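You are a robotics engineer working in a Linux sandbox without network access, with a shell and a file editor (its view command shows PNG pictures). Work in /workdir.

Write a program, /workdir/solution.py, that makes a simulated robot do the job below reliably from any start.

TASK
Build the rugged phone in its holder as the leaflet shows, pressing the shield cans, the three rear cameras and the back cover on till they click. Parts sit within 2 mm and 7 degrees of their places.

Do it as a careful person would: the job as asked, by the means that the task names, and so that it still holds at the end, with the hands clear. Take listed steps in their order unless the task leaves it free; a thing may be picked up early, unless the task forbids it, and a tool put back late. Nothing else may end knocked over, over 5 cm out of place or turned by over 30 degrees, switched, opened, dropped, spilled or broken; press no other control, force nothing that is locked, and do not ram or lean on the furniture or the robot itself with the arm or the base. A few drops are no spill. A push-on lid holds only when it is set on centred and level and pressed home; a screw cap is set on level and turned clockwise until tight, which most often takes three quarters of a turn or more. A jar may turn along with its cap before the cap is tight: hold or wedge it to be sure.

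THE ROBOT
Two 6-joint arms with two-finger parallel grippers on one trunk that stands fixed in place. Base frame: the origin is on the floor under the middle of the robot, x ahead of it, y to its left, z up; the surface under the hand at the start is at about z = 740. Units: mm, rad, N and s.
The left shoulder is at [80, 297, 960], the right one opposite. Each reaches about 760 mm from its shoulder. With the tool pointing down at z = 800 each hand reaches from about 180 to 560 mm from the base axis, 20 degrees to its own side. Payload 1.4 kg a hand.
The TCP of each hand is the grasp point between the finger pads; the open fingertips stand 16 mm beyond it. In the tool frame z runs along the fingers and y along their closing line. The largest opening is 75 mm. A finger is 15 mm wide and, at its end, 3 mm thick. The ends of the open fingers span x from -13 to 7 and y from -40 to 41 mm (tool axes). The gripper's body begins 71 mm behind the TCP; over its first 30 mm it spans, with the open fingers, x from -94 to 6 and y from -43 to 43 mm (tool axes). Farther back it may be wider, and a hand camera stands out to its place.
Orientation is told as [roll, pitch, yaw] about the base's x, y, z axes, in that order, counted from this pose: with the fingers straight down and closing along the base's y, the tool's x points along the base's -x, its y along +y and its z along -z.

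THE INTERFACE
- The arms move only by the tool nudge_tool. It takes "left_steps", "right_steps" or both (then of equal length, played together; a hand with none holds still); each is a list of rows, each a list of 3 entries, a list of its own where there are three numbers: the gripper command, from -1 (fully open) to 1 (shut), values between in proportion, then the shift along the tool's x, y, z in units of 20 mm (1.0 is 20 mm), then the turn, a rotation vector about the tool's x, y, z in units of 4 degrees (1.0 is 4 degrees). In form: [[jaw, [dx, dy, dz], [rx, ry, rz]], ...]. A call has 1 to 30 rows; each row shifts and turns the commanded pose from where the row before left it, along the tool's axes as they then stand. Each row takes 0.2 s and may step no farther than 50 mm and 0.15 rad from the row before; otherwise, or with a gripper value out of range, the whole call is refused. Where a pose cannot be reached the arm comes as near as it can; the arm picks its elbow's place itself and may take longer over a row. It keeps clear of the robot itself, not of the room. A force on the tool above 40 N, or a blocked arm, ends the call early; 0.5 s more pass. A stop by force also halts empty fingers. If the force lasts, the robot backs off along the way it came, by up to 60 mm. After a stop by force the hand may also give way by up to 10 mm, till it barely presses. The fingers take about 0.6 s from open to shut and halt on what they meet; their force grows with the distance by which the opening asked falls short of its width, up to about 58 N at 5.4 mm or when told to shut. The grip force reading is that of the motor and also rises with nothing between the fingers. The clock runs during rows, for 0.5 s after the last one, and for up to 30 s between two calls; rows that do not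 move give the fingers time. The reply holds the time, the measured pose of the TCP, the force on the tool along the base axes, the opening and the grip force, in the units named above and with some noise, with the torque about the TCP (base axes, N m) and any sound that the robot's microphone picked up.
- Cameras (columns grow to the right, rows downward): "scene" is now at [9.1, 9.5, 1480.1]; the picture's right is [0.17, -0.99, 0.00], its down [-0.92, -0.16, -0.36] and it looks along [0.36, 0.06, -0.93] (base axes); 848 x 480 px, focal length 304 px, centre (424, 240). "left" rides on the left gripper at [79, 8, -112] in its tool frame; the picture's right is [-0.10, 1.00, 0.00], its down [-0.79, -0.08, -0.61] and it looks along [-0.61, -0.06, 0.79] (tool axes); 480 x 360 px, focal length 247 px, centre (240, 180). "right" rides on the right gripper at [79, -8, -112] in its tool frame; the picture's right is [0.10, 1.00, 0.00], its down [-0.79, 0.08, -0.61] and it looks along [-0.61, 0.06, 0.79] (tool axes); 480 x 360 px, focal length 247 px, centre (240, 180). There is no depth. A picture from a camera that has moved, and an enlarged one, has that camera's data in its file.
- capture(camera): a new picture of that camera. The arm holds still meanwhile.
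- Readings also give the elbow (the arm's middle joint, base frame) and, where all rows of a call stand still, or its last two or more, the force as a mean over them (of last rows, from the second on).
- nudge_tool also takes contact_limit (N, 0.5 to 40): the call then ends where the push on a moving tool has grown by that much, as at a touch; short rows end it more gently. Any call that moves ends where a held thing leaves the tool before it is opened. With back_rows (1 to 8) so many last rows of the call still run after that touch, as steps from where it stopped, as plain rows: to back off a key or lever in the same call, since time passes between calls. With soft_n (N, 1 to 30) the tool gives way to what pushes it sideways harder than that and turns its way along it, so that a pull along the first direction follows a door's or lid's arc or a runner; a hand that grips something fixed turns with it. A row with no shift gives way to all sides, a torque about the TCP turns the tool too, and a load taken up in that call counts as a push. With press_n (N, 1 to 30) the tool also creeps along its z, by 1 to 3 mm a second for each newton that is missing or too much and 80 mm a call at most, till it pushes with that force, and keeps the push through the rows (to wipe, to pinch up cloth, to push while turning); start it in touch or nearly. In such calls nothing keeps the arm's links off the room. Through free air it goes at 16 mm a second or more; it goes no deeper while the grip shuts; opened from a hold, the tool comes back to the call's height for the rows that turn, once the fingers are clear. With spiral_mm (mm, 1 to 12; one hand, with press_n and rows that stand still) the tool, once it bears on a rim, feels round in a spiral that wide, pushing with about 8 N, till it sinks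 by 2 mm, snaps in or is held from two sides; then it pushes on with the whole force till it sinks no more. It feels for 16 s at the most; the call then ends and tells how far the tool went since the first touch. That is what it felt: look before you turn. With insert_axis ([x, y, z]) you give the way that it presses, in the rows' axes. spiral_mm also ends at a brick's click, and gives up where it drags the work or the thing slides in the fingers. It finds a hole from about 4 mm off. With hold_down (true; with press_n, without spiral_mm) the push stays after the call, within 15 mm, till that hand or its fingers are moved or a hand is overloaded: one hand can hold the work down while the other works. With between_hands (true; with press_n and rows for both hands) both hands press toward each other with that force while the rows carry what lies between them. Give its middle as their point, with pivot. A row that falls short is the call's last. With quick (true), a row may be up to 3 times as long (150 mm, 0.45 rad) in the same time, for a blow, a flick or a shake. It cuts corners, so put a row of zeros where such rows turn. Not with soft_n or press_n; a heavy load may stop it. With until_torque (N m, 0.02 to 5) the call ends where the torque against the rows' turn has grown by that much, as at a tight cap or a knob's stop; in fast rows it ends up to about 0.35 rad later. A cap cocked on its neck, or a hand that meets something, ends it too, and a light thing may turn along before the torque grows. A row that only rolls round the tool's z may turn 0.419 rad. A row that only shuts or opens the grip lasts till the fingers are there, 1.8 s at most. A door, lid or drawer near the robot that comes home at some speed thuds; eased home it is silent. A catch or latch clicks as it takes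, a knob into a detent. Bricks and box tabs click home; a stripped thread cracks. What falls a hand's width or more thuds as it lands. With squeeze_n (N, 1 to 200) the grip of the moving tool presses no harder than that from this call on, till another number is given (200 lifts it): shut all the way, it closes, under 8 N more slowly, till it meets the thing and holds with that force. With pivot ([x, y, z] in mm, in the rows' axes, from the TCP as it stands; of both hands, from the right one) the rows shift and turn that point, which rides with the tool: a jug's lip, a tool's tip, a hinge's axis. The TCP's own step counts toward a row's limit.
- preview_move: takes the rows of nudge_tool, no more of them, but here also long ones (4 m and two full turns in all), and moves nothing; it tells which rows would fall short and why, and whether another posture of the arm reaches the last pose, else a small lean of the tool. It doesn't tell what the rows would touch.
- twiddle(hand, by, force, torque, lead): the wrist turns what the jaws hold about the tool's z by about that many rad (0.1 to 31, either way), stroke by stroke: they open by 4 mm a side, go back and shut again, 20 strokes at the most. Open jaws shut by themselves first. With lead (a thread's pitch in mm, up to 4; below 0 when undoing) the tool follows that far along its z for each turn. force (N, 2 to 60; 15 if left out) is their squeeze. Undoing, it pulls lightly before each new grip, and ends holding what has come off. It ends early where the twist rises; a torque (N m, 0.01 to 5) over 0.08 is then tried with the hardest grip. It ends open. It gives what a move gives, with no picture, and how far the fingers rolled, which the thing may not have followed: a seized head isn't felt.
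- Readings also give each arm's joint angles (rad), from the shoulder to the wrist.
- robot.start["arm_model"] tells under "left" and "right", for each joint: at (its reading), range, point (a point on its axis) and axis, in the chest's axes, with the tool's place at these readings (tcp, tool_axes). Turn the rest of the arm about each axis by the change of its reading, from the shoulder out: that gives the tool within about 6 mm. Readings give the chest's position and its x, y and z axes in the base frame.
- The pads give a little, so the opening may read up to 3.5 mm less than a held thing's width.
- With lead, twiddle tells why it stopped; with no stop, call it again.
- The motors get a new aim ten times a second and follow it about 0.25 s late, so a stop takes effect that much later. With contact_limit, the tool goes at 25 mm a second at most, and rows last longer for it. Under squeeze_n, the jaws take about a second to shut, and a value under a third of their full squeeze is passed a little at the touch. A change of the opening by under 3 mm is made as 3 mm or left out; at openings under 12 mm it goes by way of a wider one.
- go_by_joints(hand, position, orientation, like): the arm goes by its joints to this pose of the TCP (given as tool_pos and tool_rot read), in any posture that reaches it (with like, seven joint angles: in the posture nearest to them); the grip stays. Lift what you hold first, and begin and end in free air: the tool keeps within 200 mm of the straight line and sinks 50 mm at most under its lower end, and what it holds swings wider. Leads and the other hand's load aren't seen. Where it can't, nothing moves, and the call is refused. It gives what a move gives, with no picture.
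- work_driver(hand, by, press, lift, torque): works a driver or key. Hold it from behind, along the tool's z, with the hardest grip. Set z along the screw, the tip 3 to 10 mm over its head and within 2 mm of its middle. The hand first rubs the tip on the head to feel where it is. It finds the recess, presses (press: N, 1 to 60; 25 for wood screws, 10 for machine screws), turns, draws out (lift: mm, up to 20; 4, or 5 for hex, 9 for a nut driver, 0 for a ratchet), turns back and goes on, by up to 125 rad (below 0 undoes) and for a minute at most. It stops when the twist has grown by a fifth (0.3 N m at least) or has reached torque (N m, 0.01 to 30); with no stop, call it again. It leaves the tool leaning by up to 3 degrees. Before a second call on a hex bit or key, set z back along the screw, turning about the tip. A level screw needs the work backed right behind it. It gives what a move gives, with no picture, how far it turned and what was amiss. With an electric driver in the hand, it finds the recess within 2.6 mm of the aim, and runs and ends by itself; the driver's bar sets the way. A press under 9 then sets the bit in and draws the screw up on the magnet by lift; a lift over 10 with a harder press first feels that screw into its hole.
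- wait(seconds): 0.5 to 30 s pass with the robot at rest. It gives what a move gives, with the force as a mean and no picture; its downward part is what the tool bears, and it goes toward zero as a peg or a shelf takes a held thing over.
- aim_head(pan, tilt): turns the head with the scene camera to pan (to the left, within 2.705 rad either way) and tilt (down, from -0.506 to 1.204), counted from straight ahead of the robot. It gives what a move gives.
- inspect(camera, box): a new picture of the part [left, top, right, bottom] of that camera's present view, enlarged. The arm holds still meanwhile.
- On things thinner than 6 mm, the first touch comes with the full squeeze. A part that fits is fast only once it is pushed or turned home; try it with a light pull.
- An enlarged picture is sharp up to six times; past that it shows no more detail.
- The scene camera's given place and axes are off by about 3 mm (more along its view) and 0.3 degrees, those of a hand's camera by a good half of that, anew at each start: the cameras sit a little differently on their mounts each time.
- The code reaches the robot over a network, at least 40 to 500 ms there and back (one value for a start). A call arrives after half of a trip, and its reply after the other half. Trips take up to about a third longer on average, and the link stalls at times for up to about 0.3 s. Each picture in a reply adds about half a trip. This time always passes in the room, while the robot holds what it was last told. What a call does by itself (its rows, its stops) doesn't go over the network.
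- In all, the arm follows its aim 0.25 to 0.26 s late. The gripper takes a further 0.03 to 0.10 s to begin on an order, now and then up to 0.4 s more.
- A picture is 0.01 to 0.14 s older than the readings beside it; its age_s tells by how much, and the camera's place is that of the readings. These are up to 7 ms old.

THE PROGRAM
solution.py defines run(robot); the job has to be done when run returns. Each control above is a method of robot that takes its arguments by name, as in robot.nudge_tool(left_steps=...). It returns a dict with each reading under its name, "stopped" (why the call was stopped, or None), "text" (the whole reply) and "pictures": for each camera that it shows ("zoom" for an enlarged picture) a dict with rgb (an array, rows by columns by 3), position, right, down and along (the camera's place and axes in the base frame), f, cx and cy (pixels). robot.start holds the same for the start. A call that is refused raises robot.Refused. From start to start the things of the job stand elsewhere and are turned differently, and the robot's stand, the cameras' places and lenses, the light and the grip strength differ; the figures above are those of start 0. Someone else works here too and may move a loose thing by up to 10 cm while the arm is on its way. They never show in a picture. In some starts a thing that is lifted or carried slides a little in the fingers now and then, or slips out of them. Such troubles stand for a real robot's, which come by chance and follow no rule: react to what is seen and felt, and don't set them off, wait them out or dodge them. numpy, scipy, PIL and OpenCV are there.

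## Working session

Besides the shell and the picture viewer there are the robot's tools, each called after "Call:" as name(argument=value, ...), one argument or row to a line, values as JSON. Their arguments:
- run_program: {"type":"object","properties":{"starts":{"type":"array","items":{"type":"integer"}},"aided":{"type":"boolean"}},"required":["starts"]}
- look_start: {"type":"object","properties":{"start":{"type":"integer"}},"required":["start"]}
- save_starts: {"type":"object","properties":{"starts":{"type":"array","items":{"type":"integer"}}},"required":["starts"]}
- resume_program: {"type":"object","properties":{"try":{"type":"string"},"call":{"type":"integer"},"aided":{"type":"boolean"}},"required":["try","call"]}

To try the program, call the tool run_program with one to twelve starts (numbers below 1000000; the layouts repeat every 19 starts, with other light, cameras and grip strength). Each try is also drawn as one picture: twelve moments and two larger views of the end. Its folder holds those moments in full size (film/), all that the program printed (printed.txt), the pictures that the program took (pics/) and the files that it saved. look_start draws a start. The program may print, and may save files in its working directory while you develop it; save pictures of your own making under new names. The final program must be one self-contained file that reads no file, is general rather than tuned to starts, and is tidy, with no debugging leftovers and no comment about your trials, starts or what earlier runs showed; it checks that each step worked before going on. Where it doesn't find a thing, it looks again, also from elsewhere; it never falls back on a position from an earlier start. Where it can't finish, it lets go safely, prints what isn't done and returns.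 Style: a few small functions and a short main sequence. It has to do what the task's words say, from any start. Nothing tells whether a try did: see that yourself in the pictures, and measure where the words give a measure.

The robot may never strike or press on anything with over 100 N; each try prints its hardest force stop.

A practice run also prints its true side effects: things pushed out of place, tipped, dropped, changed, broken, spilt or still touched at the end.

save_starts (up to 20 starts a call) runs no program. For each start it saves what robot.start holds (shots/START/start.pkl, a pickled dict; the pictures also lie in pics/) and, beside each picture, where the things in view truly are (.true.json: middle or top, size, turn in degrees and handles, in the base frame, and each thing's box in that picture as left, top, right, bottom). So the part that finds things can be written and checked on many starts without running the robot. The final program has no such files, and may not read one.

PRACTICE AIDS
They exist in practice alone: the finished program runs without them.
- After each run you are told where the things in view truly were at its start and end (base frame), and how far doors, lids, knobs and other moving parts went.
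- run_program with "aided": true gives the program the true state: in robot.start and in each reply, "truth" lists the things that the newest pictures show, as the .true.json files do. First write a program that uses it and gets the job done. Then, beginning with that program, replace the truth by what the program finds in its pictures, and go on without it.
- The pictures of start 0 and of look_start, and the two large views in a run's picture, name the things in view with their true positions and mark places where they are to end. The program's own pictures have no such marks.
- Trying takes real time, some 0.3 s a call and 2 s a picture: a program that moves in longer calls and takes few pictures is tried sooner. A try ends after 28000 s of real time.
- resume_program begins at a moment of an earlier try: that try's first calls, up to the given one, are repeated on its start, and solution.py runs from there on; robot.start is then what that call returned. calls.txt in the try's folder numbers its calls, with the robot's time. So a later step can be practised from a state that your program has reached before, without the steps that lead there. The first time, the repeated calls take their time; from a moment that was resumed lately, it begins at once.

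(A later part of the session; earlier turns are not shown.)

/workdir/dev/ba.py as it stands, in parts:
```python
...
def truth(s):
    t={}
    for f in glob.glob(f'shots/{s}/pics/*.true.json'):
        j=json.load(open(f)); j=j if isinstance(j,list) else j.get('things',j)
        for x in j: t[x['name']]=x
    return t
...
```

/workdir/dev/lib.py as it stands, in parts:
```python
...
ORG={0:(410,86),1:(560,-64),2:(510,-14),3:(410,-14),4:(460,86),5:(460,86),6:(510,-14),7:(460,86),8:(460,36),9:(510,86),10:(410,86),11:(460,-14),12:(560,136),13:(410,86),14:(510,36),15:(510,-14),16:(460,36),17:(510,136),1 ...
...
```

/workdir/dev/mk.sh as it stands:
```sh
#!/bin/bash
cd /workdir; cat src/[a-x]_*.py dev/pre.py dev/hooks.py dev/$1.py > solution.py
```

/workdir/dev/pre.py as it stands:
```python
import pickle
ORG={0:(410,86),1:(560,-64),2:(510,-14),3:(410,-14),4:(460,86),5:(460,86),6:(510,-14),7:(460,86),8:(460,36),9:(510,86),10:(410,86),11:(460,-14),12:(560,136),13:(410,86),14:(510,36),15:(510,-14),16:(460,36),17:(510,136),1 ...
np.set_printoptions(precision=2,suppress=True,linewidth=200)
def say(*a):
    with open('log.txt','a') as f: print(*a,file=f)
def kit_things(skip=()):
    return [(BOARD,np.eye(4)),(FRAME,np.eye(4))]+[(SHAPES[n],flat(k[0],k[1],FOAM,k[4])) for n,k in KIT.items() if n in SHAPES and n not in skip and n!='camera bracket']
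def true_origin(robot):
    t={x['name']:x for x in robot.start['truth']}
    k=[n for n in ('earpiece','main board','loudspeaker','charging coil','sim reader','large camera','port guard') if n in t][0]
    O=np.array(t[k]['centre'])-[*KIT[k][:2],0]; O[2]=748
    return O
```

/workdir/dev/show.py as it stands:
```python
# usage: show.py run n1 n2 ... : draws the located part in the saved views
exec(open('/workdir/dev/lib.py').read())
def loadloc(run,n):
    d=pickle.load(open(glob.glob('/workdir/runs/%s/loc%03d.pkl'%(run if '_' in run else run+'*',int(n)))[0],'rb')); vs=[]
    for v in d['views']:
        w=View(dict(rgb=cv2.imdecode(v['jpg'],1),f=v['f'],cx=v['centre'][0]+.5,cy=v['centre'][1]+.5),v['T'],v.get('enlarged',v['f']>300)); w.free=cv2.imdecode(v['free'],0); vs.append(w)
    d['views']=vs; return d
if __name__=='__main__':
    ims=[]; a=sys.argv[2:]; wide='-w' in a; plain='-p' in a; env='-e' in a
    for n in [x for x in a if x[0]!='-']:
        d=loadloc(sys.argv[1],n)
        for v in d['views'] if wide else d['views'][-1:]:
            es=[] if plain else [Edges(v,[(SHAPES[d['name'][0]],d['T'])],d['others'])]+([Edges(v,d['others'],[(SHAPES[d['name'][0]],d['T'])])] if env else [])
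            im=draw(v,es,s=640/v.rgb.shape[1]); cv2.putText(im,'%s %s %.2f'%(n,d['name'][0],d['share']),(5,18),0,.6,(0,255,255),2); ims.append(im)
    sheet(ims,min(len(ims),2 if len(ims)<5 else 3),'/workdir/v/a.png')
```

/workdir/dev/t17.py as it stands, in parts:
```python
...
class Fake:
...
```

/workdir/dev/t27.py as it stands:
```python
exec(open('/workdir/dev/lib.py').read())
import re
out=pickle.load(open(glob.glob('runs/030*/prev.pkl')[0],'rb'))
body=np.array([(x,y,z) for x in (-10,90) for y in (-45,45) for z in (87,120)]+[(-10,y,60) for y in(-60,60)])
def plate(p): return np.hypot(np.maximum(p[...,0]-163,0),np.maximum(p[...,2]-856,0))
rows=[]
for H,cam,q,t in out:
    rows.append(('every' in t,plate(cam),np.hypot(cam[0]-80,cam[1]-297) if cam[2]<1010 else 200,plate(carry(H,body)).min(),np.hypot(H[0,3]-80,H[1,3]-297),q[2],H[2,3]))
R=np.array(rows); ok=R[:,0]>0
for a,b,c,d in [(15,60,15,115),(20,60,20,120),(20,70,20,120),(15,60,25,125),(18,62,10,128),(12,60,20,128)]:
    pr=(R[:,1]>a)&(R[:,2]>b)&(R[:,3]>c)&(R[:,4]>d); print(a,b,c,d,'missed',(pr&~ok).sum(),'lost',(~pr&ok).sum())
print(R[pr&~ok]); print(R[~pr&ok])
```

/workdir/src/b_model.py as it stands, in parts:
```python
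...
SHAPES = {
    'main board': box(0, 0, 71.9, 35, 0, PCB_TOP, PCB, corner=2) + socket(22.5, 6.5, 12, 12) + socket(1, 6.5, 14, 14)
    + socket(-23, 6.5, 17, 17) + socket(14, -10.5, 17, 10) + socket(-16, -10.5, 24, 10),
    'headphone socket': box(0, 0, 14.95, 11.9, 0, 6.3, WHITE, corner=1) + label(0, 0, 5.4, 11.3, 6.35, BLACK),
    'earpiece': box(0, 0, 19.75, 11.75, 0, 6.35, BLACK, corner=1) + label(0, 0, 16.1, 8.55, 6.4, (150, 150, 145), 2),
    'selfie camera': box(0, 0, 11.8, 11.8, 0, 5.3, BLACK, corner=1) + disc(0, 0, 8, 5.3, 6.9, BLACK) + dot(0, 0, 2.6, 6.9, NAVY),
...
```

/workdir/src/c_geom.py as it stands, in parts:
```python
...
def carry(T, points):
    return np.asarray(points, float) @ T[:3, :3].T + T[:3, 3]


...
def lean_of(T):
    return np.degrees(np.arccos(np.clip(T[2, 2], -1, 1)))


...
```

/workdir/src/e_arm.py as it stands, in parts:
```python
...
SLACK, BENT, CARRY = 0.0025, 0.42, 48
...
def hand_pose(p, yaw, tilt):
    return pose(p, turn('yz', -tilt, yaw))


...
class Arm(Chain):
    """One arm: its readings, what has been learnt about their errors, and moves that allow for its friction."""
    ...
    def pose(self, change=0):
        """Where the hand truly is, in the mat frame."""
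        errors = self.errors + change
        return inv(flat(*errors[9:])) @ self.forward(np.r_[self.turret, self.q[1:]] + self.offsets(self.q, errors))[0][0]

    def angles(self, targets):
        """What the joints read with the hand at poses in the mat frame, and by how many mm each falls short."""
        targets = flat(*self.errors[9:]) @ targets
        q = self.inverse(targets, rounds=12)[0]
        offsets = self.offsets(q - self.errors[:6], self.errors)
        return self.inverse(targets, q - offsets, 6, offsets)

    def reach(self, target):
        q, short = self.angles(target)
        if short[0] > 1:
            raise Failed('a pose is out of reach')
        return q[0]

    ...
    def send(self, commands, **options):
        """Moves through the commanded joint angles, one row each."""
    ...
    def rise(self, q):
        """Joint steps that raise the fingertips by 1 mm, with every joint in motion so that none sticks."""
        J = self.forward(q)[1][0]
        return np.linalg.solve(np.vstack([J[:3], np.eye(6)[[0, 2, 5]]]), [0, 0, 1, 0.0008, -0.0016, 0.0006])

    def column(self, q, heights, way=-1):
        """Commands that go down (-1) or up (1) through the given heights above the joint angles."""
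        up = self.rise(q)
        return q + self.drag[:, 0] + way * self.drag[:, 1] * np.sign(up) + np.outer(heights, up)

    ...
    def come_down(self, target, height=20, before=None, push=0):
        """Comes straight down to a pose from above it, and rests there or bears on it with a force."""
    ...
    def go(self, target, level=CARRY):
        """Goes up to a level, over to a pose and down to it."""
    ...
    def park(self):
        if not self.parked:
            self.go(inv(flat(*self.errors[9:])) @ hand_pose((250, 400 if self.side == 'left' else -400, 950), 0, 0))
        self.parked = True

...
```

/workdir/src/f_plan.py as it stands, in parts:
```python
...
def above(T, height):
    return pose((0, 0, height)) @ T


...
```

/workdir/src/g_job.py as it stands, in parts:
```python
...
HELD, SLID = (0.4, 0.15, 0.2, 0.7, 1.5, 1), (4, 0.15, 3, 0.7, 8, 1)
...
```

Call:
resume_program(
  try="034_start38",
  call=39,
)

```text
start 38: the program ran to its end; ended at 64 s after 0 calls; force stops 0; side effects: none; picture: runs/035_start38/film.png
truly, at the start (base frame, mm): earpiece middle [453.0, 311.0, 759.0], turned 0.0 degrees; selfie camera middle [453.0, 361.0, 759.0], turned -90.0 degrees; headphone socket middle [453.0, 408.0, 759.0], turned -90.0 degrees; loudspeaker middle [453.0, -169.0, 759.0], turned -90.0 degrees; vibration motor middle [453.0, -229.0, 759.0], turned -90.0 degrees; sim reader middle [388.0, -169.0, 759.0], turned 0.0 degrees; antenna strip middle [398.0, -229.0, 759.0], turned -90.0 degrees; antenna strip middle [353.0, -229.0, 759.0], turned -90.0 degrees; main board middle [413.0, 246.0, 758.0], turned -90.0 degrees; camera bracket middle [216.0, 283.0, 751.0], turned -20.0 degrees; charge port board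 middle [283.0, -169.0, 758.0], turned -90.0 degrees; port guard middle [283.0, -229.0, 759.0], turned -90.0 degrees; flat battery middle [423.0, -82.0, 760.0], turned -90.0 degrees; charging coil middle [288.0, -84.0, 758.0], turned -90.0 degrees; long shield can middle [383.0, 311.0, 758.0], turned -90.0 degrees; short shield can middle [383.0, 361.0, 758.0], turned 0.0 degrees
truly, at the end (base frame, mm): earpiece middle [453.0, 311.0, 759.0], turned 0.0 degrees; selfie camera middle [453.0, 361.0, 759.0], turned -90.0 degrees; headphone socket middle [453.0, 408.0, 759.0], turned -90.0 degrees; loudspeaker middle [453.0, -169.0, 759.0], turned -90.0 degrees; vibration motor middle [453.0, -229.0, 759.0], turned -90.0 degrees; sim reader middle [388.0, -169.0, 759.0], turned 0.0 degrees; antenna strip middle [398.0, -229.0, 759.0], turned -90.0 degrees; antenna strip middle [353.0, -229.0, 759.0], turned -90.0 degrees; main board middle [413.0, 246.0, 758.0], turned -90.0 degrees; camera bracket middle [216.0, 283.0, 751.0], turned -20.0 degrees; charge port board middle [283.0, -169.0, 758.0], turned -90.0 degrees; port guard middle [283.0, -229.0, 759.0], turned -90.0 degrees; flat battery middle [423.0, -82.0, 760.0], turned -90.0 degrees; charging coil middle [288.0, -84.0, 758.0], turned -90.0 degrees; long shield can middle [383.0, 311.0, 758.0], turned -90.0 degrees; short shield can middle [383.0, 361.0, 758.0], turned 0.0 degrees
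```

```bash
cd /workdir && cat runs/035_start38/log.txt; python3 dev/t27.py | head -60
```

```text
clock: 63.8
left_tool_pos: [226.9, 267.2, 825.4]
left_tool_rot: [0.005, -0.086, 0.223]
left_force: [2.1, -1.3, -0.7]
left_wrist_torque: [0.0, -0.02, 0.05]
left_width: 75.0
left_gripper_force: 0.1
left_joint angles: [0.138, -0.105, 0.0, 2.573, 0.595, 1.606, 0.36]
left_elbow: [51.9, 301.0, 1223.1]
left hand out of reach, approached as far as the arm can: row 3 (row 3: the arm would meet the robot's body; short by 16.0 mm and 0.0 rad)
right_tool_pos: [251.1, -401.2, 964.8]
right_tool_rot: [-0.001, 0.003, -0.005]
right_force: [0.6, -0.7, 0.1]
right_wrist_torque: [0.02, -0.01, -0.03]
right_width: 75.0
right_gripper_force: 0.0
right_joint angles: [-0.405, -0.056, 0.0, 1.941, 1.258, 1.574, -0.4]
right_elbow: [65.1, -302.1, 1224.0]
left joints allow a turn about the tool's z of: [0.0, -1.222]
chest position: [-0.1, 0.1, 960.1]
chest axes: [[1.0, 0.0, 0.0], [0.0, 1.0, 0.0], [0.0, 0.0, 1.0]]
None ['stopped', 'text', 'clock', 'left_tool_pos', 'left_tool_rot', 'left_force', 'left_wrist_torque', 'left_width', 'left_gripper_force', 'left_joint angles', 'left_elbow', 'left hand out of reach, approached as far as the arm can', 'right_tool_pos', 'right_tool_rot', 'right_force', 'right_wrist_torque', 'right_width', 'right_gripper_force', 'right_joint angles', 'right_elbow', "left joints allow a turn about the tool's z of", 'chest position', 'chest axes', 'pictures', 'arm_model']
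15 60 15 115 missed 5 lost 24
20 60 20 120 missed 4 lost 32
20 70 20 120 missed 4 lost 37
15 60 25 125 missed 5 lost 40
18 62 10 128 missed 4 lost 34
12 60 20 128 missed 4 lost 28
[[  0.    22.85 109.72  61.4  226.83   2.79 750.  ]
 [  0.    19.02 144.46  66.02 264.74   2.67 764.  ]
 [  0.    20.55 196.21  56.52 247.92   2.56 750.  ]
 [  0.   108.38  74.9   88.03 185.09   2.51 870.  ]]
[[  1.   224.95 200.   162.9  122.93   2.16 960.  ]
 [  1.   134.95  47.21  72.9  111.33   2.53 870.  ]
 [  1.    22.05  92.56   0.   128.02   2.72 750.  ]
 [  1.   134.95  64.38  72.91 124.17   2.49 870.  ]
 [  1.    30.64 119.93   0.64 169.59   2.81 800.  ]
 [  1.   127.26 134.89  71.35 111.99   2.57 870.  ]
 [  1.   111.04 152.89  66.96 123.31   2.54 870.  ]
 [  1.    28.95 136.21  17.85 221.74   2.38 764.  ]
 [  1.     2.38 226.76  42.34 245.44   2.47 764.  ]
 [  1.    45.87 134.48   3.35 148.46   2.69 764.  ]
 [  1.    64.97 157.65   9.72 243.85   2.24 800.  ]
 [  1.   216.93 200.   161.35 124.14   2.19 960.  ]
 [  1.   216.93 200.   161.35 108.15   2.22 960.  ]
 [  1.   108.38 162.72  66.96 124.95   2.57 870.  ]
 [  1.     5.89 195.53   4.   179.27   2.72 750.  ]
 [  1.   126.93  80.27  71.35 102.47   2.59 870.  ]
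 [  1.    14.95 110.5    9.22 145.97   2.73 750.  ]
 [  1.     6.93 164.72  26.14 183.54   2.64 750.  ]
 [  1.    20.93 167.99   0.   185.22   2.64 764.  ]
 [  1.    72.05  77.27  16.09 132.7    2.6  800.  ]
 [  1.     0.   195.52  47.4  235.76   2.55 750.  ]
 [  1.    26.71 115.88   0.   182.57   2.5  750.  ]
 [  1.    56.93 171.94   4.56 170.13   2.61 800.  ]
 [  1.    22.05  79.89  16.7  129.19   2.68 750.  ]
 [  1.    20.93 159.31   2.75 218.69   2.49 764.  ]
 [  1.   176.96 200.   150.96 122.76   2.32 960.  ]
 [  1.    28.95 135.43  19.62 190.28   2.53 764.  ]
 [  1.   232.05 200.   164.   118.64   2.17 960.  ]]
```

```bash
cd /workdir && python3 - <<'EOF'
import pickle
def load(r):
    f=open('/workdir/runs/%s/truth.pkl'%r,'rb'); out=[]
    while True:
        try: out.append(pickle.load(f))
        except EOFError: return out
T=load('034_start20'); print(len(T)); print(T[40][0],T[40][1],T[40][2][:2])
EOF
python3 dev/show.py 034_start20 25 26 27 40 41 37
```

```text
68
40 None [{'name': 'earpiece', 'centre': [559.0, 14.0, 772.0], 'size': [12.0, 20.0, 6.0], 'yaw': -90.0, 'tilt': 1, 'foot_top_z': [769.0, 776.0]}, {'name': 'selfie camera', 'centre': [603.0, 211.0, 759.0], 'size': [12.0, 12.0, 7.0], 'yaw': -90.0, 'tilt': 0, 'foot_top_z': [756.0, 763.0]}]
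```

View /workdir/v/a.png

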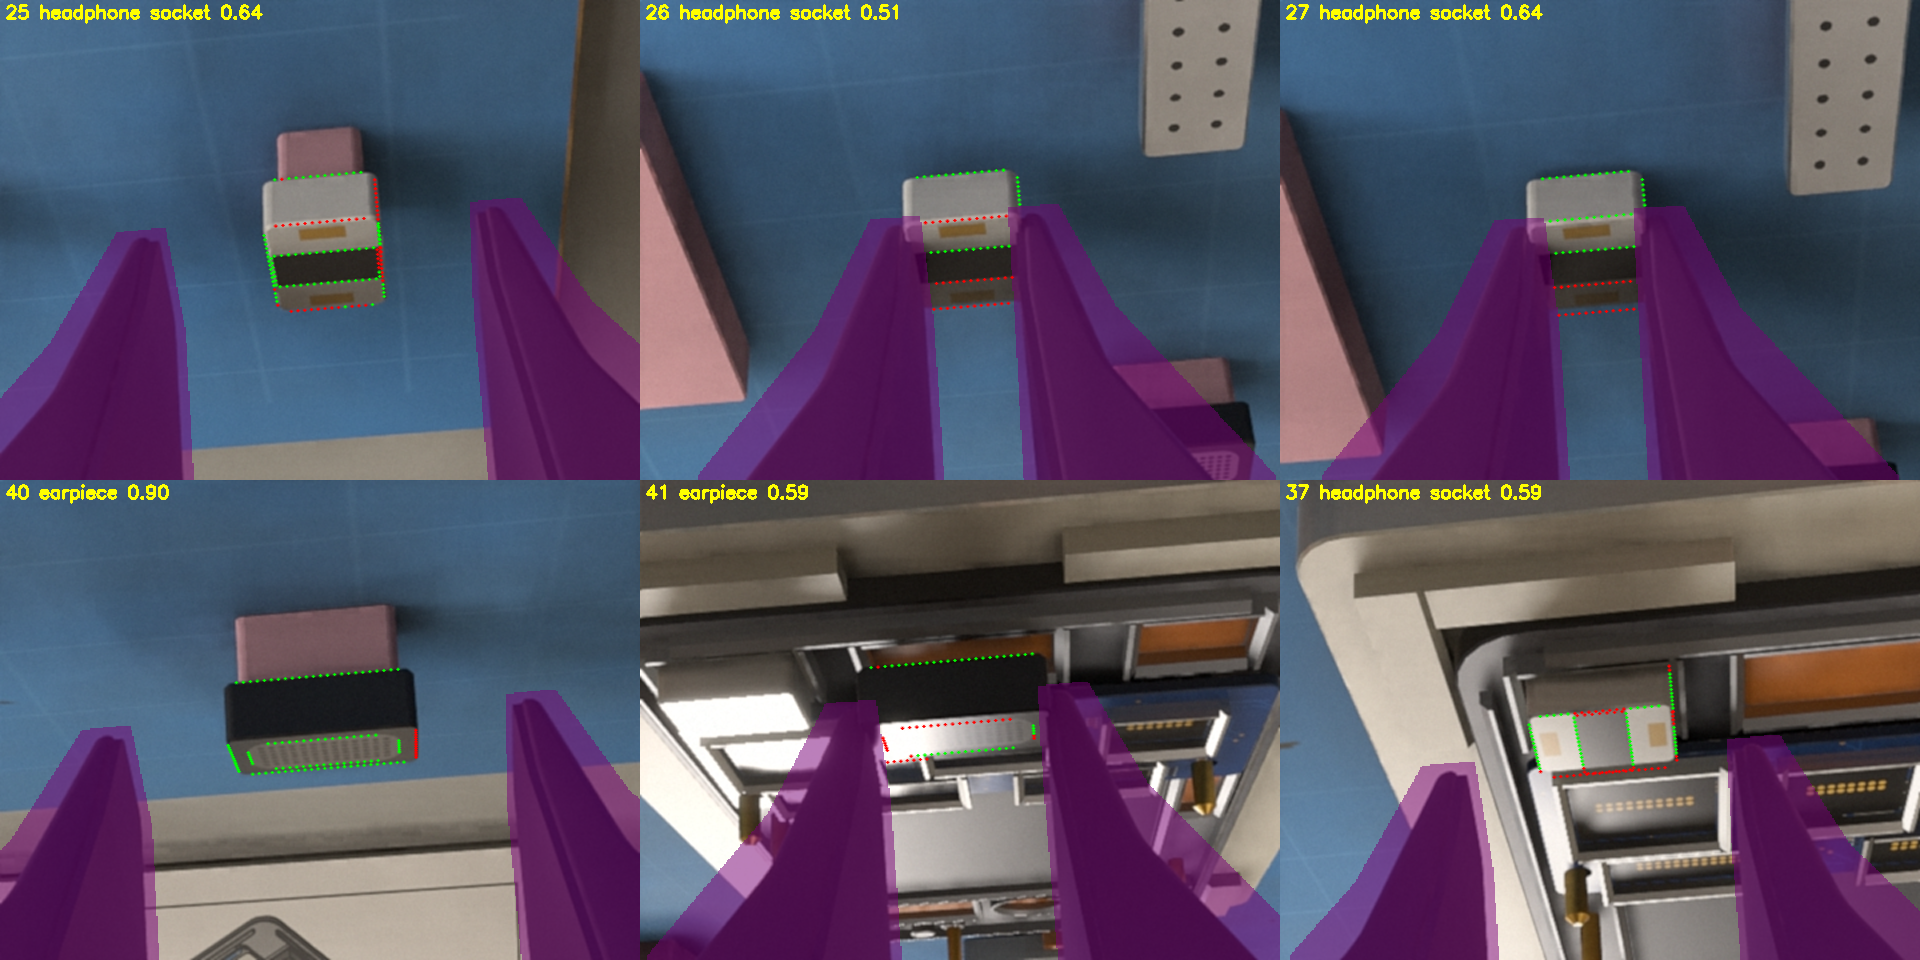

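```bash
cd /workdir && cat > dev/tr.py <<'EOF'
exec(open('/workdir/dev/show.py').read().split("if __name__")[0])
ALIAS={'battery':'flat battery','far antenna strip':'antenna strip','near antenna strip':'antenna strip','back cover':'rugged back cover'}
def truths(run):
    f=open('/workdir/runs/%s/truth.pkl'%run,'rb'); out={}
    while True:
        try: n,_,t=pickle.load(f); out[n+1]=t
        except EOFError: return out
def true_of(run,TR,n,name,near):
    start=int(run.split('start')[1]); O=np.array([*ORG[start%19],748.])
    c=[t for t in TR.get(n,[]) if t['name']==ALIAS.get(name,name) or name in t['name'] and 'leaflet' not in t['name']]
    if not c: return None
    t=min(c,key=lambda t:np.linalg.norm(t['centre']-O-near))
    return np.array(t['centre'])-O,t['tilt'],t['yaw']+90
def centre(name,T):
    s=np.array(SHAPES[name]); lo=np.r_[(s[:,:2]-s[:,2:4]).min(0),0]; hi=np.r_[(s[:,:2]+s[:,2:4]).max(0),s[:,5].max()]
    return carry(T,(lo+hi)/2)
if __name__=='__main__':
  for run in sys.argv[1:]:
    TR=truths(run); print(run); cnt=0
    for f in sorted(glob.glob('/workdir/runs/%s/loc*.pkl'%run)):
        n=int(f[-7:-4]); d=pickle.load(open(f,'rb'))
        if d.get('spread')!=HELD: continue
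        name=d['name'][0]; c=centre(name,d['guess']); t=true_of(run,TR,n,name,c); cnt+=1
        if t is None: continue
        e=t[0]-c
        if np.abs(e).max()>1.25 or t[1]>2: print(' ',n,name,'true-guess',e.round(1),'tilt',t[1],'guess lean',round(lean_of(d['guess']),1),'share',round(d['share'],2))
    print(cnt,'held looks')
EOF
python3 dev/tr.py 034_start20 034_start22 034_start31 034_start38
```

```text
034_start20
  27 headphone socket true-guess [-1.6 -0.1  1. ] tilt 5 guess lean 0.3 share 0.64
7 held looks
034_start22
  33 selfie camera true-guess [ 0.8 -0.4 -1.3] tilt 1 guess lean 0.6 share 0.33
8 held looks
034_start31
  25 headphone socket true-guess [-1.2  0.1  1.1] tilt 4 guess lean 0.2 share 0.49
  29 headphone socket true-guess [ 0.8 -1.6  1.3] tilt 2 guess lean 0.1 share 0.81
  35 earpiece true-guess [0.6 2.1 2.2] tilt 1 guess lean 0.4 share 0.2
  36 earpiece true-guess [0.7 2.8 2.1] tilt 1 guess lean 0.4 share 0.27
  46 long shield can true-guess [ 0.2 -1.6 -0.2] tilt 1 guess lean 0.5 share 0.65
  47 long shield can true-guess [ 0.2 -0.5  1.4] tilt 1 guess lean 1.0 share 0.65
  83 camera bracket true-guess [-6.6 -0.7  6.7] tilt 2 guess lean 0.1 share 0.29
  84 camera bracket true-guess [-6.3 -0.8  6.8] tilt 2 guess lean 0.5 share 0.31
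  85 camera bracket true-guess [-5.4 -0.9  6.6] tilt 0 guess lean 0.1 share 0.39
  86 camera bracket true-guess [-14.5  -0.4  14.8] tilt 1 guess lean 0.2 share 0.3
  151 far antenna strip true-guess [0.6 1.  1.3] tilt 1 guess lean 0.5 share 0.54
  152 far antenna strip true-guess [0.3 0.9 1.3] tilt 1 guess lean 0.6 share 0.16
61 held looks
034_start38
  127 sim reader true-guess [-0.1 -1.3 -0.7] tilt 0 guess lean 0.5 share 0.5
  131 charge port board true-guess [-0.3 -0.9  1.5] tilt 0 guess lean 0.4 share 0.83
  132 charge port board true-guess [-0.5 -0.   1.5] tilt 1 guess lean 0.4 share 0.75
  134 charge port board true-guess [-0.2 -1.4 -0.7] tilt 2 guess lean 0.8 share 0.77
  136 charge port board true-guess [ 0.6 -1.7 -0.4] tilt 2 guess lean 0.9 share 0.81
  138 charge port board true-guess [ 0.1 -1.4 -0.4] tilt 2 guess lean 1.4 share 0.81
  139 charge port board true-guess [-0.2 -1.9 -0.9] tilt 2 guess lean 0.5 share 0.65
  148 far antenna strip true-guess [ 0.4 -1.4  1.1] tilt 0 guess lean 0.2 share 0.94
  153 far antenna strip true-guess [ 0.3 -1.1  1.4] tilt 4 guess lean 0.5 share 0.09
  154 far antenna strip true-guess [ 0.2 -3.6 -1.4] tilt 4 guess lean 0.6 share 0.48
  155 far antenna strip true-guess [ 0.4 -3.8 -1.3] tilt 3 guess lean 0.2 share 0.36
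  156 far antenna strip true-guess [ 0.4 -3.8 -1.5] tilt 3 guess lean 0.2 share 0.38
  157 far antenna strip true-guess [ 0.6 -3.8 -1.3] tilt 3 guess lean 0.4 share 0.31
  158 far antenna strip true-guess [ 0.9 -4.1 -1.8] tilt 1 guess lean 0.4 share 0.5
  159 far antenna strip true-guess [ 0.3 -3.8 -1.3] tilt 2 guess lean 0.8 share 0.41
  160 far antenna strip true-guess [ 0.2 -3.5 -1.5] tilt 1 guess lean 0.9 share 0.46
  161 far antenna strip true-guess [ 0.4 -4.2 -1.2] tilt 2 guess lean 2.1 share 0.42
51 held looks
```

```bash
cd /workdir && cat > dev/e19.py <<'EOF'
def run(robot):
    rng=np.random.default_rng(int(robot.start['left_tool_pos'][0]*10)); out=[]
    A,B=Arm(robot,'left'),Arm(robot,'right'); B.park()
    for trial in range(16):
        x,y,yaw,tilt=[(410,140,0,5),(560,10,-90,35),(560,-10,0,30),(480,100,-90,10)][trial%4]
        H=hand_pose((x+rng.uniform(-10,0),y+rng.uniform(0,20),830),yaw,tilt)
        A.go(hand_pose((480,330,830),rng.uniform(-90,60),10),870)
        h=[4,10][trial//4%2]
        A.go(above(H,h),870)
        err=lambda h:(A.pose()[:3,3]-H[:3,3]-(0,0,h))
        first=err(h)
        for rep,mode in enumerate(rng.permutation(['one','kalman','step']*2)):
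            if mode=='one':
                A.come_down(H,18+h); out.append((trial,rep,mode,h,first,err(0)))
                continue
            A.come_down(above(H,h)); e=err(h); cmd=A.column(A.reach(above(H,h))-np.r_[SLACK,np.zeros(5)],[0])[0]
            q=A.reach(H)-np.r_[SLACK,np.zeros(5)]
            hs=h*np.array([0.85,0.6,0.35,0.15,0.05,0,0])
            if mode=='kalman': c=A.column(q,hs)
            else: c=q+np.outer(hs,A.rise(q))+(A.last-A.q)
            A.send([*c,q+A.drag[:,0]]); A.turret=A.q[0]+SLACK
            out.append((trial,rep,mode,h,e,err(0)))
    pickle.dump(out,open('out.pkl','wb'))
_tr=Arm.trailed
def tr(self,command,way): self.last=command; _tr(self,command,way)
Arm.trailed=tr
EOF
dev/mk.sh e19
```

```text
(no output)
```

Call:
run_program(
  starts=[31,38],
  aided=true,
)

```text
start 31: the program crashed; ended at 247 s after 87 calls; force stops 0; side effects: none; picture: runs/036_start31/film.png
truly, at the start (base frame, mm): earpiece middle [603.0, 361.0, 759.0], turned 0.0 degrees; selfie camera middle [603.0, 411.0, 759.0], turned -90.0 degrees; headphone socket middle [603.0, 458.0, 759.0], turned -90.0 degrees; loudspeaker middle [603.0, -119.0, 759.0], turned -90.0 degrees; vibration motor middle [603.0, -179.0, 759.0], turned -90.0 degrees; sim reader middle [538.0, -119.0, 759.0], turned 0.0 degrees; antenna strip middle [548.0, -179.0, 759.0], turned -90.0 degrees; antenna strip middle [503.0, -179.0, 759.0], turned -90.0 degrees; main board middle [563.0, 296.0, 758.0], turned -90.0 degrees; camera bracket middle [541.0, 451.0, 751.0], turned 120.0 degrees; charge port board middle [433.0, -119.0, 758.0], turned -90.0 degrees; port guard middle [433.0, -179.0, 759.0], turned -90.0 degrees; flat battery middle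 [573.0, -32.0, 760.0], turned -90.0 degrees; charging coil middle [438.0, -34.0, 758.0], turned -90.0 degrees; long shield can middle [533.0, 361.0, 758.0], turned -90.0 degrees; short shield can middle [533.0, 411.0, 758.0], turned 0.0 degrees
truly, at the end (base frame, mm): earpiece middle [603.0, 361.0, 759.0], turned 0.0 degrees; selfie camera middle [603.0, 411.0, 759.0], turned -90.0 degrees; headphone socket middle [603.0, 458.0, 759.0], turned -90.0 degrees; loudspeaker middle [603.0, -119.0, 759.0], turned -90.0 degrees; vibration motor middle [603.0, -179.0, 759.0], turned -90.0 degrees; sim reader middle [538.0, -119.0, 759.0], turned 0.0 degrees; antenna strip middle [548.0, -179.0, 759.0], turned -90.0 degrees; antenna strip middle [503.0, -179.0, 759.0], turned -90.0 degrees; main board middle [563.0, 296.0, 758.0], turned -90.0 degrees; camera bracket middle [541.0, 451.0, 751.0], turned 120.0 degrees; charge port board middle [433.0, -119.0, 758.0], turned -90.0 degrees; port guard middle [433.0, -179.0, 759.0], turned -90.0 degrees; flat battery middle [573.0, -32.0, 760.0], turned -90.0 degrees; charging coil middle [438.0, -34.0, 758.0], turned -90.0 degrees; long shield can middle [533.0, 361.0, 758.0], turned -90.0 degrees; short shield can middle [533.0, 411.0, 758.0], turned 0.0 degrees
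Traceback (most recent call last):
  File "solution.py", line 1323, in run
    A.go(above(H,h),870)
    ~~~~^^^^^^^^^^^^^^^^
  File "solution.py", line 712, in go
    q, height, self.parked = self.reach(target), max(20, level - target[2, 3]), False
                             ~~~~~~~~~~^^^^^^^^
  File "solution.py", line 620, in reach
    raise Failed('a pose is out of reach')
<run_path>.Failed: a pose is out of reach

start 38: the program crashed; ended at 54 s after 22 calls; force stops 0; side effects: none; picture: runs/036_start38/film.png
truly, at the start (base frame, mm): earpiece middle [453.0, 311.0, 759.0], turned 0.0 degrees; selfie camera middle [453.0, 361.0, 759.0], turned -90.0 degrees; headphone socket middle [453.0, 408.0, 759.0], turned -90.0 degrees; loudspeaker middle [453.0, -169.0, 759.0], turned -90.0 degrees; vibration motor middle [453.0, -229.0, 759.0], turned -90.0 degrees; sim reader middle [388.0, -169.0, 759.0], turned 0.0 degrees; antenna strip middle [398.0, -229.0, 759.0], turned -90.0 degrees; antenna strip middle [353.0, -229.0, 759.0], turned -90.0 degrees; main board middle [413.0, 246.0, 758.0], turned -90.0 degrees; camera bracket middle [216.0, 283.0, 751.0], turned -20.0 degrees; charge port board middle [283.0, -169.0, 758.0], turned -90.0 degrees; port guard middle [283.0, -229.0, 759.0], turned -90.0 degrees; flat battery middle [423.0, -82.0, 760.0], turned -90.0 degrees; charging coil middle [288.0, -84.0, 758.0], turned -90.0 degrees; long shield can middle [383.0, 311.0, 758.0], turned -90.0 degrees; short shield can middle [383.0, 361.0, 758.0], turned 0.0 degrees
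truly, at the end (base frame, mm): earpiece middle [453.0, 311.0, 759.0], turned 0.0 degrees; selfie camera middle [453.0, 361.0, 759.0], turned -90.0 degrees; headphone socket middle [453.0, 408.0, 759.0], turned -90.0 degrees; loudspeaker middle [453.0, -169.0, 759.0], turned -90.0 degrees; vibration motor middle [453.0, -229.0, 759.0], turned -90.0 degrees; sim reader middle [388.0, -169.0, 759.0], turned 0.0 degrees; antenna strip middle [398.0, -229.0, 759.0], turned -90.0 degrees; antenna strip middle [353.0, -229.0, 759.0], turned -90.0 degrees; main board middle [413.0, 246.0, 758.0], turned -90.0 degrees; camera bracket middle [216.0, 283.0, 751.0], turned -20.0 degrees; charge port board middle [283.0, -169.0, 758.0], turned -90.0 degrees; port guard middle [283.0, -229.0, 759.0], turned -90.0 degrees; flat battery middle [423.0, -82.0, 760.0], turned -90.0 degrees; charging coil middle [288.0, -84.0, 758.0], turned -90.0 degrees; long shield can middle [383.0, 311.0, 758.0], turned -90.0 degrees; short shield can middle [383.0, 361.0, 758.0], turned 0.0 degrees
Traceback (most recent call last):
  File "solution.py", line 1323, in run
    A.go(above(H,h),870)
    ~~~~^^^^^^^^^^^^^^^^
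  File "solution.py", line 712, in go
    q, height, self.parked = self.reach(target), max(20, level - target[2, 3]), False
                             ~~~~~~~~~~^^^^^^^^
  File "solution.py", line 620, in reach
    raise Failed('a pose is out of reach')
<run_path>.Failed: a pose is out of reach
```

```bash
cd /workdir && python3 - <<'EOF'
import pickle,glob,numpy as np
np.set_printoptions(precision=2,suppress=True,linewidth=160)
o=sum([pickle.load(open(f,'rb')) for f in glob.glob('runs/036*/out.pkl')],[])
rms=lambda a:np.sqrt((np.array(a)**2).mean(0))
print('first',rms([r[4] for r in o if r[2]=='one']))
for m in ('one','kalman','step'):
  for h in (4,10):
    R=[r for r in o if r[2]==m and r[3]==h]; a=np.array([r[4] for r in R]); b=np.array([r[5] for r in R])
    k=np.hypot(a[:,0],a[:,1])<0.9
    print(m,h,len(R),'hover',rms(a),'final',rms(b),'mean',b.mean(0),'| good hover',k.sum(),rms(b[k]) if k.any() else '','P(<1.3)',(np.abs(b[:,:2]).max(1)<1.3).mean().round(2),(np.abs(b[k,:2]).max(1)<1.3).mean().round(2))
for p in range(4):
    print(p,[(m,rms([r[5] for r in o if r[2]==m and r[0]%4==p])) for m in ('one','kalman','step')])
for rep in range(6): print(rep,rms([r[5] if r[2]=='one' else r[4] for r in o if r[1]==rep]))
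EOF
```

```text
first nan<stdin>:4: RuntimeWarning: Mean of empty slice.
numpy/_core/_methods.py:144: RuntimeWarning: invalid value encountered in scalar divide
  ret = ret.dtype.type(ret / rcount)
Traceback (most recent call last):
  File "<stdin>", line 9, in <module>
IndexError: too many indices for array: array is 1-dimensional, but 2 were indexed
```

```bash
cd /workdir && sed -i 's/(560,10,-90,35),(560,-10,0,30),(480,100,-90,10)/(545,10,-80,35),(545,-10,0,30),(480,100,-90,10)/; s/hand_pose((480,330,830),rng.uniform(-90,60),10)/hand_pose((460,330,830),rng.uniform(-80,60),10)/; s/,830),/,790),/g; s/,870)/,820)/g' dev/e19.py && python3 - <<'EOF'
exec(open('/workdir/dev/t17.py').read().split("if __name__")[0])
A=Arm(Fake(0),'left')
for x,y,yaw,tilt in [(410,140,0,5),(545,10,-80,35),(545,-10,0,30),(480,100,-90,10)]: print(A.angles(hand_pose((x,y,820),yaw,tilt)))
print(A.range)
EOF
dev/mk.sh e19
```

```text
(array([[0.4 , 0.62, 1.58, 0.86, 1.6 , 0.4 ]]), array([0.]))
(array([[ 0.44,  1.03,  0.91,  0.82,  1.08, -0.86]]), array([0.]))
(array([[0.62, 1.06, 0.83, 0.81, 1.87, 0.55]]), array([0.]))
(array([[ 0.47,  0.85,  1.17,  1.04,  1.42, -1.09]]), array([0.]))
[[-2.56 -1.52  0.42 -1.52  0.05 -2.04]
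 [ 3.    2.04  3.03  1.52  3.09  2.04]]
```

Call:
resume_program(
  try="034_start38",
  call=0,
)

```text
refused: call: 1 to 862 in that try
```

```bash
cd /workdir && cat > dev/t29.py <<'EOF'
import pickle,glob,numpy as np,sys
np.set_printoptions(precision=2,suppress=True,linewidth=160)
o=sum([pickle.load(open(f,'rb')) for a in sys.argv[1:] for f in glob.glob('runs/%s*/out.pkl'%a)],[])
rms=lambda a:np.sqrt((np.array(a)**2).mean(0))
print('first',rms([r[4] for r in o if r[2]=='one']))
for m in ('one','kalman','step'):
  for h in (4,10):
    R=[r for r in o if r[2]==m and r[3]==h]; a=np.array([r[4] for r in R]); b=np.array([r[5] for r in R])
    k=np.hypot(a[:,0],a[:,1])<0.9
    print(m,h,len(R),'hover',rms(a),'final',rms(b),'mean',b.mean(0),'| good hover',k.sum(),rms(b[k]) if k.any() else '','P(<1.3)',(np.abs(b[:,:2]).max(1)<1.3).mean().round(2),(np.abs(b[k,:2]).max(1)<1.3).mean().round(2))
for p in range(4):
    print(p,[(m,rms([r[5] for r in o if r[2]==m and r[0]%4==p])) for m in ('one','kalman','step')])
for rep in range(6): print(rep,rms([r[5] if r[2]=='one' else r[4] for r in o if r[1]==rep]))
EOF
python3 dev/t29.py 037
```

```text
first nan/workdir/dev/t29.py:4: RuntimeWarning: Mean of empty slice.
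  rms=lambda a:np.sqrt((np.array(a)**2).mean(0))
numpy/_core/_methods.py:144: RuntimeWarning: invalid value encountered in scalar divide
  ret = ret.dtype.type(ret / rcount)
Traceback (most recent call last):
  File "/workdir/dev/t29.py", line 9, in <module>
    k=np.hypot(a[:,0],a[:,1])<0.9
               ~^^^^^
IndexError: too many indices for array: array is 1-dimensional, but 2 were indexed
```

Call:
resume_program(
  try="034_start38",
  call=1,
)

```text
start 38: the program crashed; ended at 1 s after 0 calls; force stops 0; side effects: none; picture: runs/037_start38/film.png
truly, at the start (base frame, mm): earpiece middle [453.0, 311.0, 759.0], turned 0.0 degrees; selfie camera middle [453.0, 361.0, 759.0], turned -90.0 degrees; headphone socket middle [453.0, 408.0, 759.0], turned -90.0 degrees; loudspeaker middle [453.0, -169.0, 759.0], turned -90.0 degrees; vibration motor middle [453.0, -229.0, 759.0], turned -90.0 degrees; sim reader middle [388.0, -169.0, 759.0], turned 0.0 degrees; antenna strip middle [398.0, -229.0, 759.0], turned -90.0 degrees; antenna strip middle [353.0, -229.0, 759.0], turned -90.0 degrees; main board middle [413.0, 246.0, 758.0], turned -90.0 degrees; camera bracket middle [216.0, 283.0, 751.0], turned -20.0 degrees; charge port board middle [283.0, -169.0, 758.0], turned -90.0 degrees; port guard middle [283.0, -229.0, 759.0], turned -90.0 degrees; flat battery middle [423.0, -82.0, 760.0], turned -90.0 degrees; charging coil middle [288.0, -84.0, 758.0], turned -90.0 degrees; long shield can middle [383.0, 311.0, 758.0], turned -90.0 degrees; short shield can middle [383.0, 361.0, 758.0], turned 0.0 degrees
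truly, at the end (base frame, mm): earpiece middle [453.0, 311.0, 759.0], turned 0.0 degrees; selfie camera middle [453.0, 361.0, 759.0], turned -90.0 degrees; headphone socket middle [453.0, 408.0, 759.0], turned -90.0 degrees; loudspeaker middle [453.0, -169.0, 759.0], turned -90.0 degrees; vibration motor middle [453.0, -229.0, 759.0], turned -90.0 degrees; sim reader middle [388.0, -169.0, 759.0], turned 0.0 degrees; antenna strip middle [398.0, -229.0, 759.0], turned -90.0 degrees; antenna strip middle [353.0, -229.0, 759.0], turned -90.0 degrees; main board middle [413.0, 246.0, 758.0], turned -90.0 degrees; camera bracket middle [216.0, 283.0, 751.0], turned -20.0 degrees; charge port board middle [283.0, -169.0, 758.0], turned -90.0 degrees; port guard middle [283.0, -229.0, 759.0], turned -90.0 degrees; flat battery middle [423.0, -82.0, 760.0], turned -90.0 degrees; charging coil middle [288.0, -84.0, 758.0], turned -90.0 degrees; long shield can middle [383.0, 311.0, 758.0], turned -90.0 degrees; short shield can middle [383.0, 361.0, 758.0], turned 0.0 degrees
Traceback (most recent call last):
  File "solution.py", line 1317, in run
    A,B=Arm(robot,'left'),Arm(robot,'right'); B.park()
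        ~~~^^^^^^^^^^^^^^
  File "solution.py", line 587, in __init__
    self.camera = self.mount = inv(self.reading) @ camera_pose(robot.start['pictures'][side])
                                                               ~~~~~~~~~~~~~~~~~~~~~~~^^^^^^
KeyError: 'left'
```

```bash
cd /workdir && ls runs | tail -2; python3 dev/t29.py 037
```

```text
036_start38
037_start38
first nan/workdir/dev/t29.py:4: RuntimeWarning: Mean of empty slice.
  rms=lambda a:np.sqrt((np.array(a)**2).mean(0))
numpy/_core/_methods.py:144: RuntimeWarning: invalid value encountered in scalar divide
  ret = ret.dtype.type(ret / rcount)
Traceback (most recent call last):
  File "/workdir/dev/t29.py", line 9, in <module>
    k=np.hypot(a[:,0],a[:,1])<0.9
               ~^^^^^
IndexError: too many indices for array: array is 1-dimensional, but 2 were indexed
```

Call:
run_program(
  starts=[31,38],
  aided=true,
)

```text
start 31: the program ran to its end; ended at 754 s after 263 calls; force stops 0; side effects: none; picture: runs/038_start31/film.png
truly, at the start (base frame, mm): earpiece middle [603.0, 361.0, 759.0], turned 0.0 degrees; selfie camera middle [603.0, 411.0, 759.0], turned -90.0 degrees; headphone socket middle [603.0, 458.0, 759.0], turned -90.0 degrees; loudspeaker middle [603.0, -119.0, 759.0], turned -90.0 degrees; vibration motor middle [603.0, -179.0, 759.0], turned -90.0 degrees; sim reader middle [538.0, -119.0, 759.0], turned 0.0 degrees; antenna strip middle [548.0, -179.0, 759.0], turned -90.0 degrees; antenna strip middle [503.0, -179.0, 759.0], turned -90.0 degrees; main board middle [563.0, 296.0, 758.0], turned -90.0 degrees; camera bracket middle [541.0, 451.0, 751.0], turned 120.0 degrees; charge port board middle [433.0, -119.0, 758.0], turned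 -90.0 degrees; port guard middle [433.0, -179.0, 759.0], turned -90.0 degrees; flat battery middle [573.0, -32.0, 760.0], turned -90.0 degrees; charging coil middle [438.0, -34.0, 758.0], turned -90.0 degrees; long shield can middle [533.0, 361.0, 758.0], turned -90.0 degrees; short shield can middle [533.0, 411.0, 758.0], turned 0.0 degrees
truly, at the end (base frame, mm): earpiece middle [603.0, 361.0, 759.0], turned 0.0 degrees; selfie camera middle [603.0, 411.0, 759.0], turned -90.0 degrees; headphone socket middle [603.0, 458.0, 759.0], turned -90.0 degrees; loudspeaker middle [603.0, -119.0, 759.0], turned -90.0 degrees; vibration motor middle [603.0, -179.0, 759.0], turned -90.0 degrees; sim reader middle [538.0, -119.0, 759.0], turned 0.0 degrees; antenna strip middle [548.0, -179.0, 759.0], turned -90.0 degrees; antenna strip middle [503.0, -179.0, 759.0], turned -90.0 degrees; main board middle [563.0, 296.0, 758.0], turned -90.0 degrees; camera bracket middle [541.0, 451.0, 751.0], turned 120.0 degrees; charge port board middle [433.0, -119.0, 758.0], turned -90.0 degrees; port guard middle [433.0, -179.0, 759.0], turned -90.0 degrees; flat battery middle [573.0, -32.0, 760.0], turned -90.0 degrees; charging coil middle [438.0, -34.0, 758.0], turned -90.0 degrees; long shield can middle [533.0, 361.0, 758.0], turned -90.0 degrees; short shield can middle [533.0, 411.0, 758.0], turned 0.0 degrees

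start 38: the program ran to its end; ended at 698 s after 264 calls; force stops 0; side effects: none; picture: runs/038_start38/film.png
truly, at the start (base frame, mm): earpiece middle [453.0, 311.0, 759.0], turned 0.0 degrees; selfie camera middle [453.0, 361.0, 759.0], turned -90.0 degrees; headphone socket middle [453.0, 408.0, 759.0], turned -90.0 degrees; loudspeaker middle [453.0, -169.0, 759.0], turned -90.0 degrees; vibration motor middle [453.0, -229.0, 759.0], turned -90.0 degrees; sim reader middle [388.0, -169.0, 759.0], turned 0.0 degrees; antenna strip middle [398.0, -229.0, 759.0], turned -90.0 degrees; antenna strip middle [353.0, -229.0, 759.0], turned -90.0 degrees; main board middle [413.0, 246.0, 758.0], turned -90.0 degrees; camera bracket middle [216.0, 283.0, 751.0], turned -20.0 degrees; charge port board middle [283.0, -169.0, 758.0], turned -90.0 degrees; port guard middle [283.0, -229.0, 759.0], turned -90.0 degrees; flat battery middle [423.0, -82.0, 760.0], turned -90.0 degrees; charging coil middle [288.0, -84.0, 758.0], turned -90.0 degrees; long shield can middle [383.0, 311.0, 758.0], turned -90.0 degrees; short shield can middle [383.0, 361.0, 758.0], turned 0.0 degrees
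truly, at the end (base frame, mm): earpiece middle [453.0, 311.0, 759.0], turned 0.0 degrees; selfie camera middle [453.0, 361.0, 759.0], turned -90.0 degrees; headphone socket middle [453.0, 408.0, 759.0], turned -90.0 degrees; loudspeaker middle [453.0, -169.0, 759.0], turned -90.0 degrees; vibration motor middle [453.0, -229.0, 759.0], turned -90.0 degrees; sim reader middle [388.0, -169.0, 759.0], turned 0.0 degrees; antenna strip middle [398.0, -229.0, 759.0], turned -90.0 degrees; antenna strip middle [353.0, -229.0, 759.0], turned -90.0 degrees; main board middle [413.0, 246.0, 758.0], turned -90.0 degrees; camera bracket middle [216.0, 283.0, 751.0], turned -20.0 degrees; charge port board middle [283.0, -169.0, 758.0], turned -90.0 degrees; port guard middle [283.0, -229.0, 759.0], turned -90.0 degrees; flat battery middle [423.0, -82.0, 760.0], turned -90.0 degrees; charging coil middle [288.0, -84.0, 758.0], turned -90.0 degrees; long shield can middle [383.0, 311.0, 758.0], turned -90.0 degrees; short shield can middle [383.0, 361.0, 758.0], turned 0.0 degrees
```

```bash
cd /workdir && python3 dev/t29.py 038
```

```text
first [1.   0.75 1.48]
one 4 32 hover [1.15 0.62 1.58] final [0.97 0.75 1.12] mean [-0.26 -0.13 -0.07] | good hover 22 [0.99 0.78 1.04] P(<1.3) 0.72 0.68
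one 10 32 hover [0.83 0.85 1.37] final [0.98 0.61 1.8 ] mean [-0.03 -0.1   0.38] | good hover 16 [0.8  0.66 0.56] P(<1.3) 0.72 0.81
kalman 4 32 hover [0.92 0.61 1.62] final [0.93 0.59 1.59] mean [-0.47 -0.07 -0.33] | good hover 15 [0.87 0.36 0.99] P(<1.3) 0.81 0.93
kalman 10 32 hover [0.86 0.62 1.44] final [0.89 0.52 1.77] mean [-0.3  -0.04  0.29] | good hover 17 [1.07 0.62 1.05] P(<1.3) 0.84 0.71
step 4 32 hover [0.72 0.65 1.24] final [0.88 0.68 1.28] mean [-0.32 -0.12 -0.42] | good hover 19 [0.96 0.64 1.04] P(<1.3) 0.84 0.84
step 10 32 hover [0.76 0.59 1.23] final [1.02 0.8  1.82] mean [-0.37  0.32  0.04] | good hover 17 [1.13 0.64 1.99] P(<1.3) 0.69 0.65
0 [('one', array([0.57, 0.59, 0.68])), ('kalman', array([1.22, 0.6 , 0.86])), ('step', array([0.84, 0.47, 0.83]))]
1 [('one', array([1.09, 0.54, 2.54])), ('kalman', array([0.87, 0.67, 2.84])), ('step', array([1.19, 0.81, 2.3 ]))]
2 [('one', array([1.  , 0.89, 1.09])), ('kalman', array([0.9 , 0.56, 1.29])), ('step', array([0.99, 0.96, 1.71]))]
3 [('one', array([1.13, 0.66, 0.95])), ('kalman', array([0.55, 0.36, 0.89])), ('step', array([0.71, 0.62, 1.02]))]
0 [0.97 0.75 2.04]
1 [0.8  0.63 1.34]
2 [0.76 0.58 1.04]
3 [1.13 0.57 1.48]
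4 [0.74 0.57 1.44]
5 [0.78 0.71 0.95]
```

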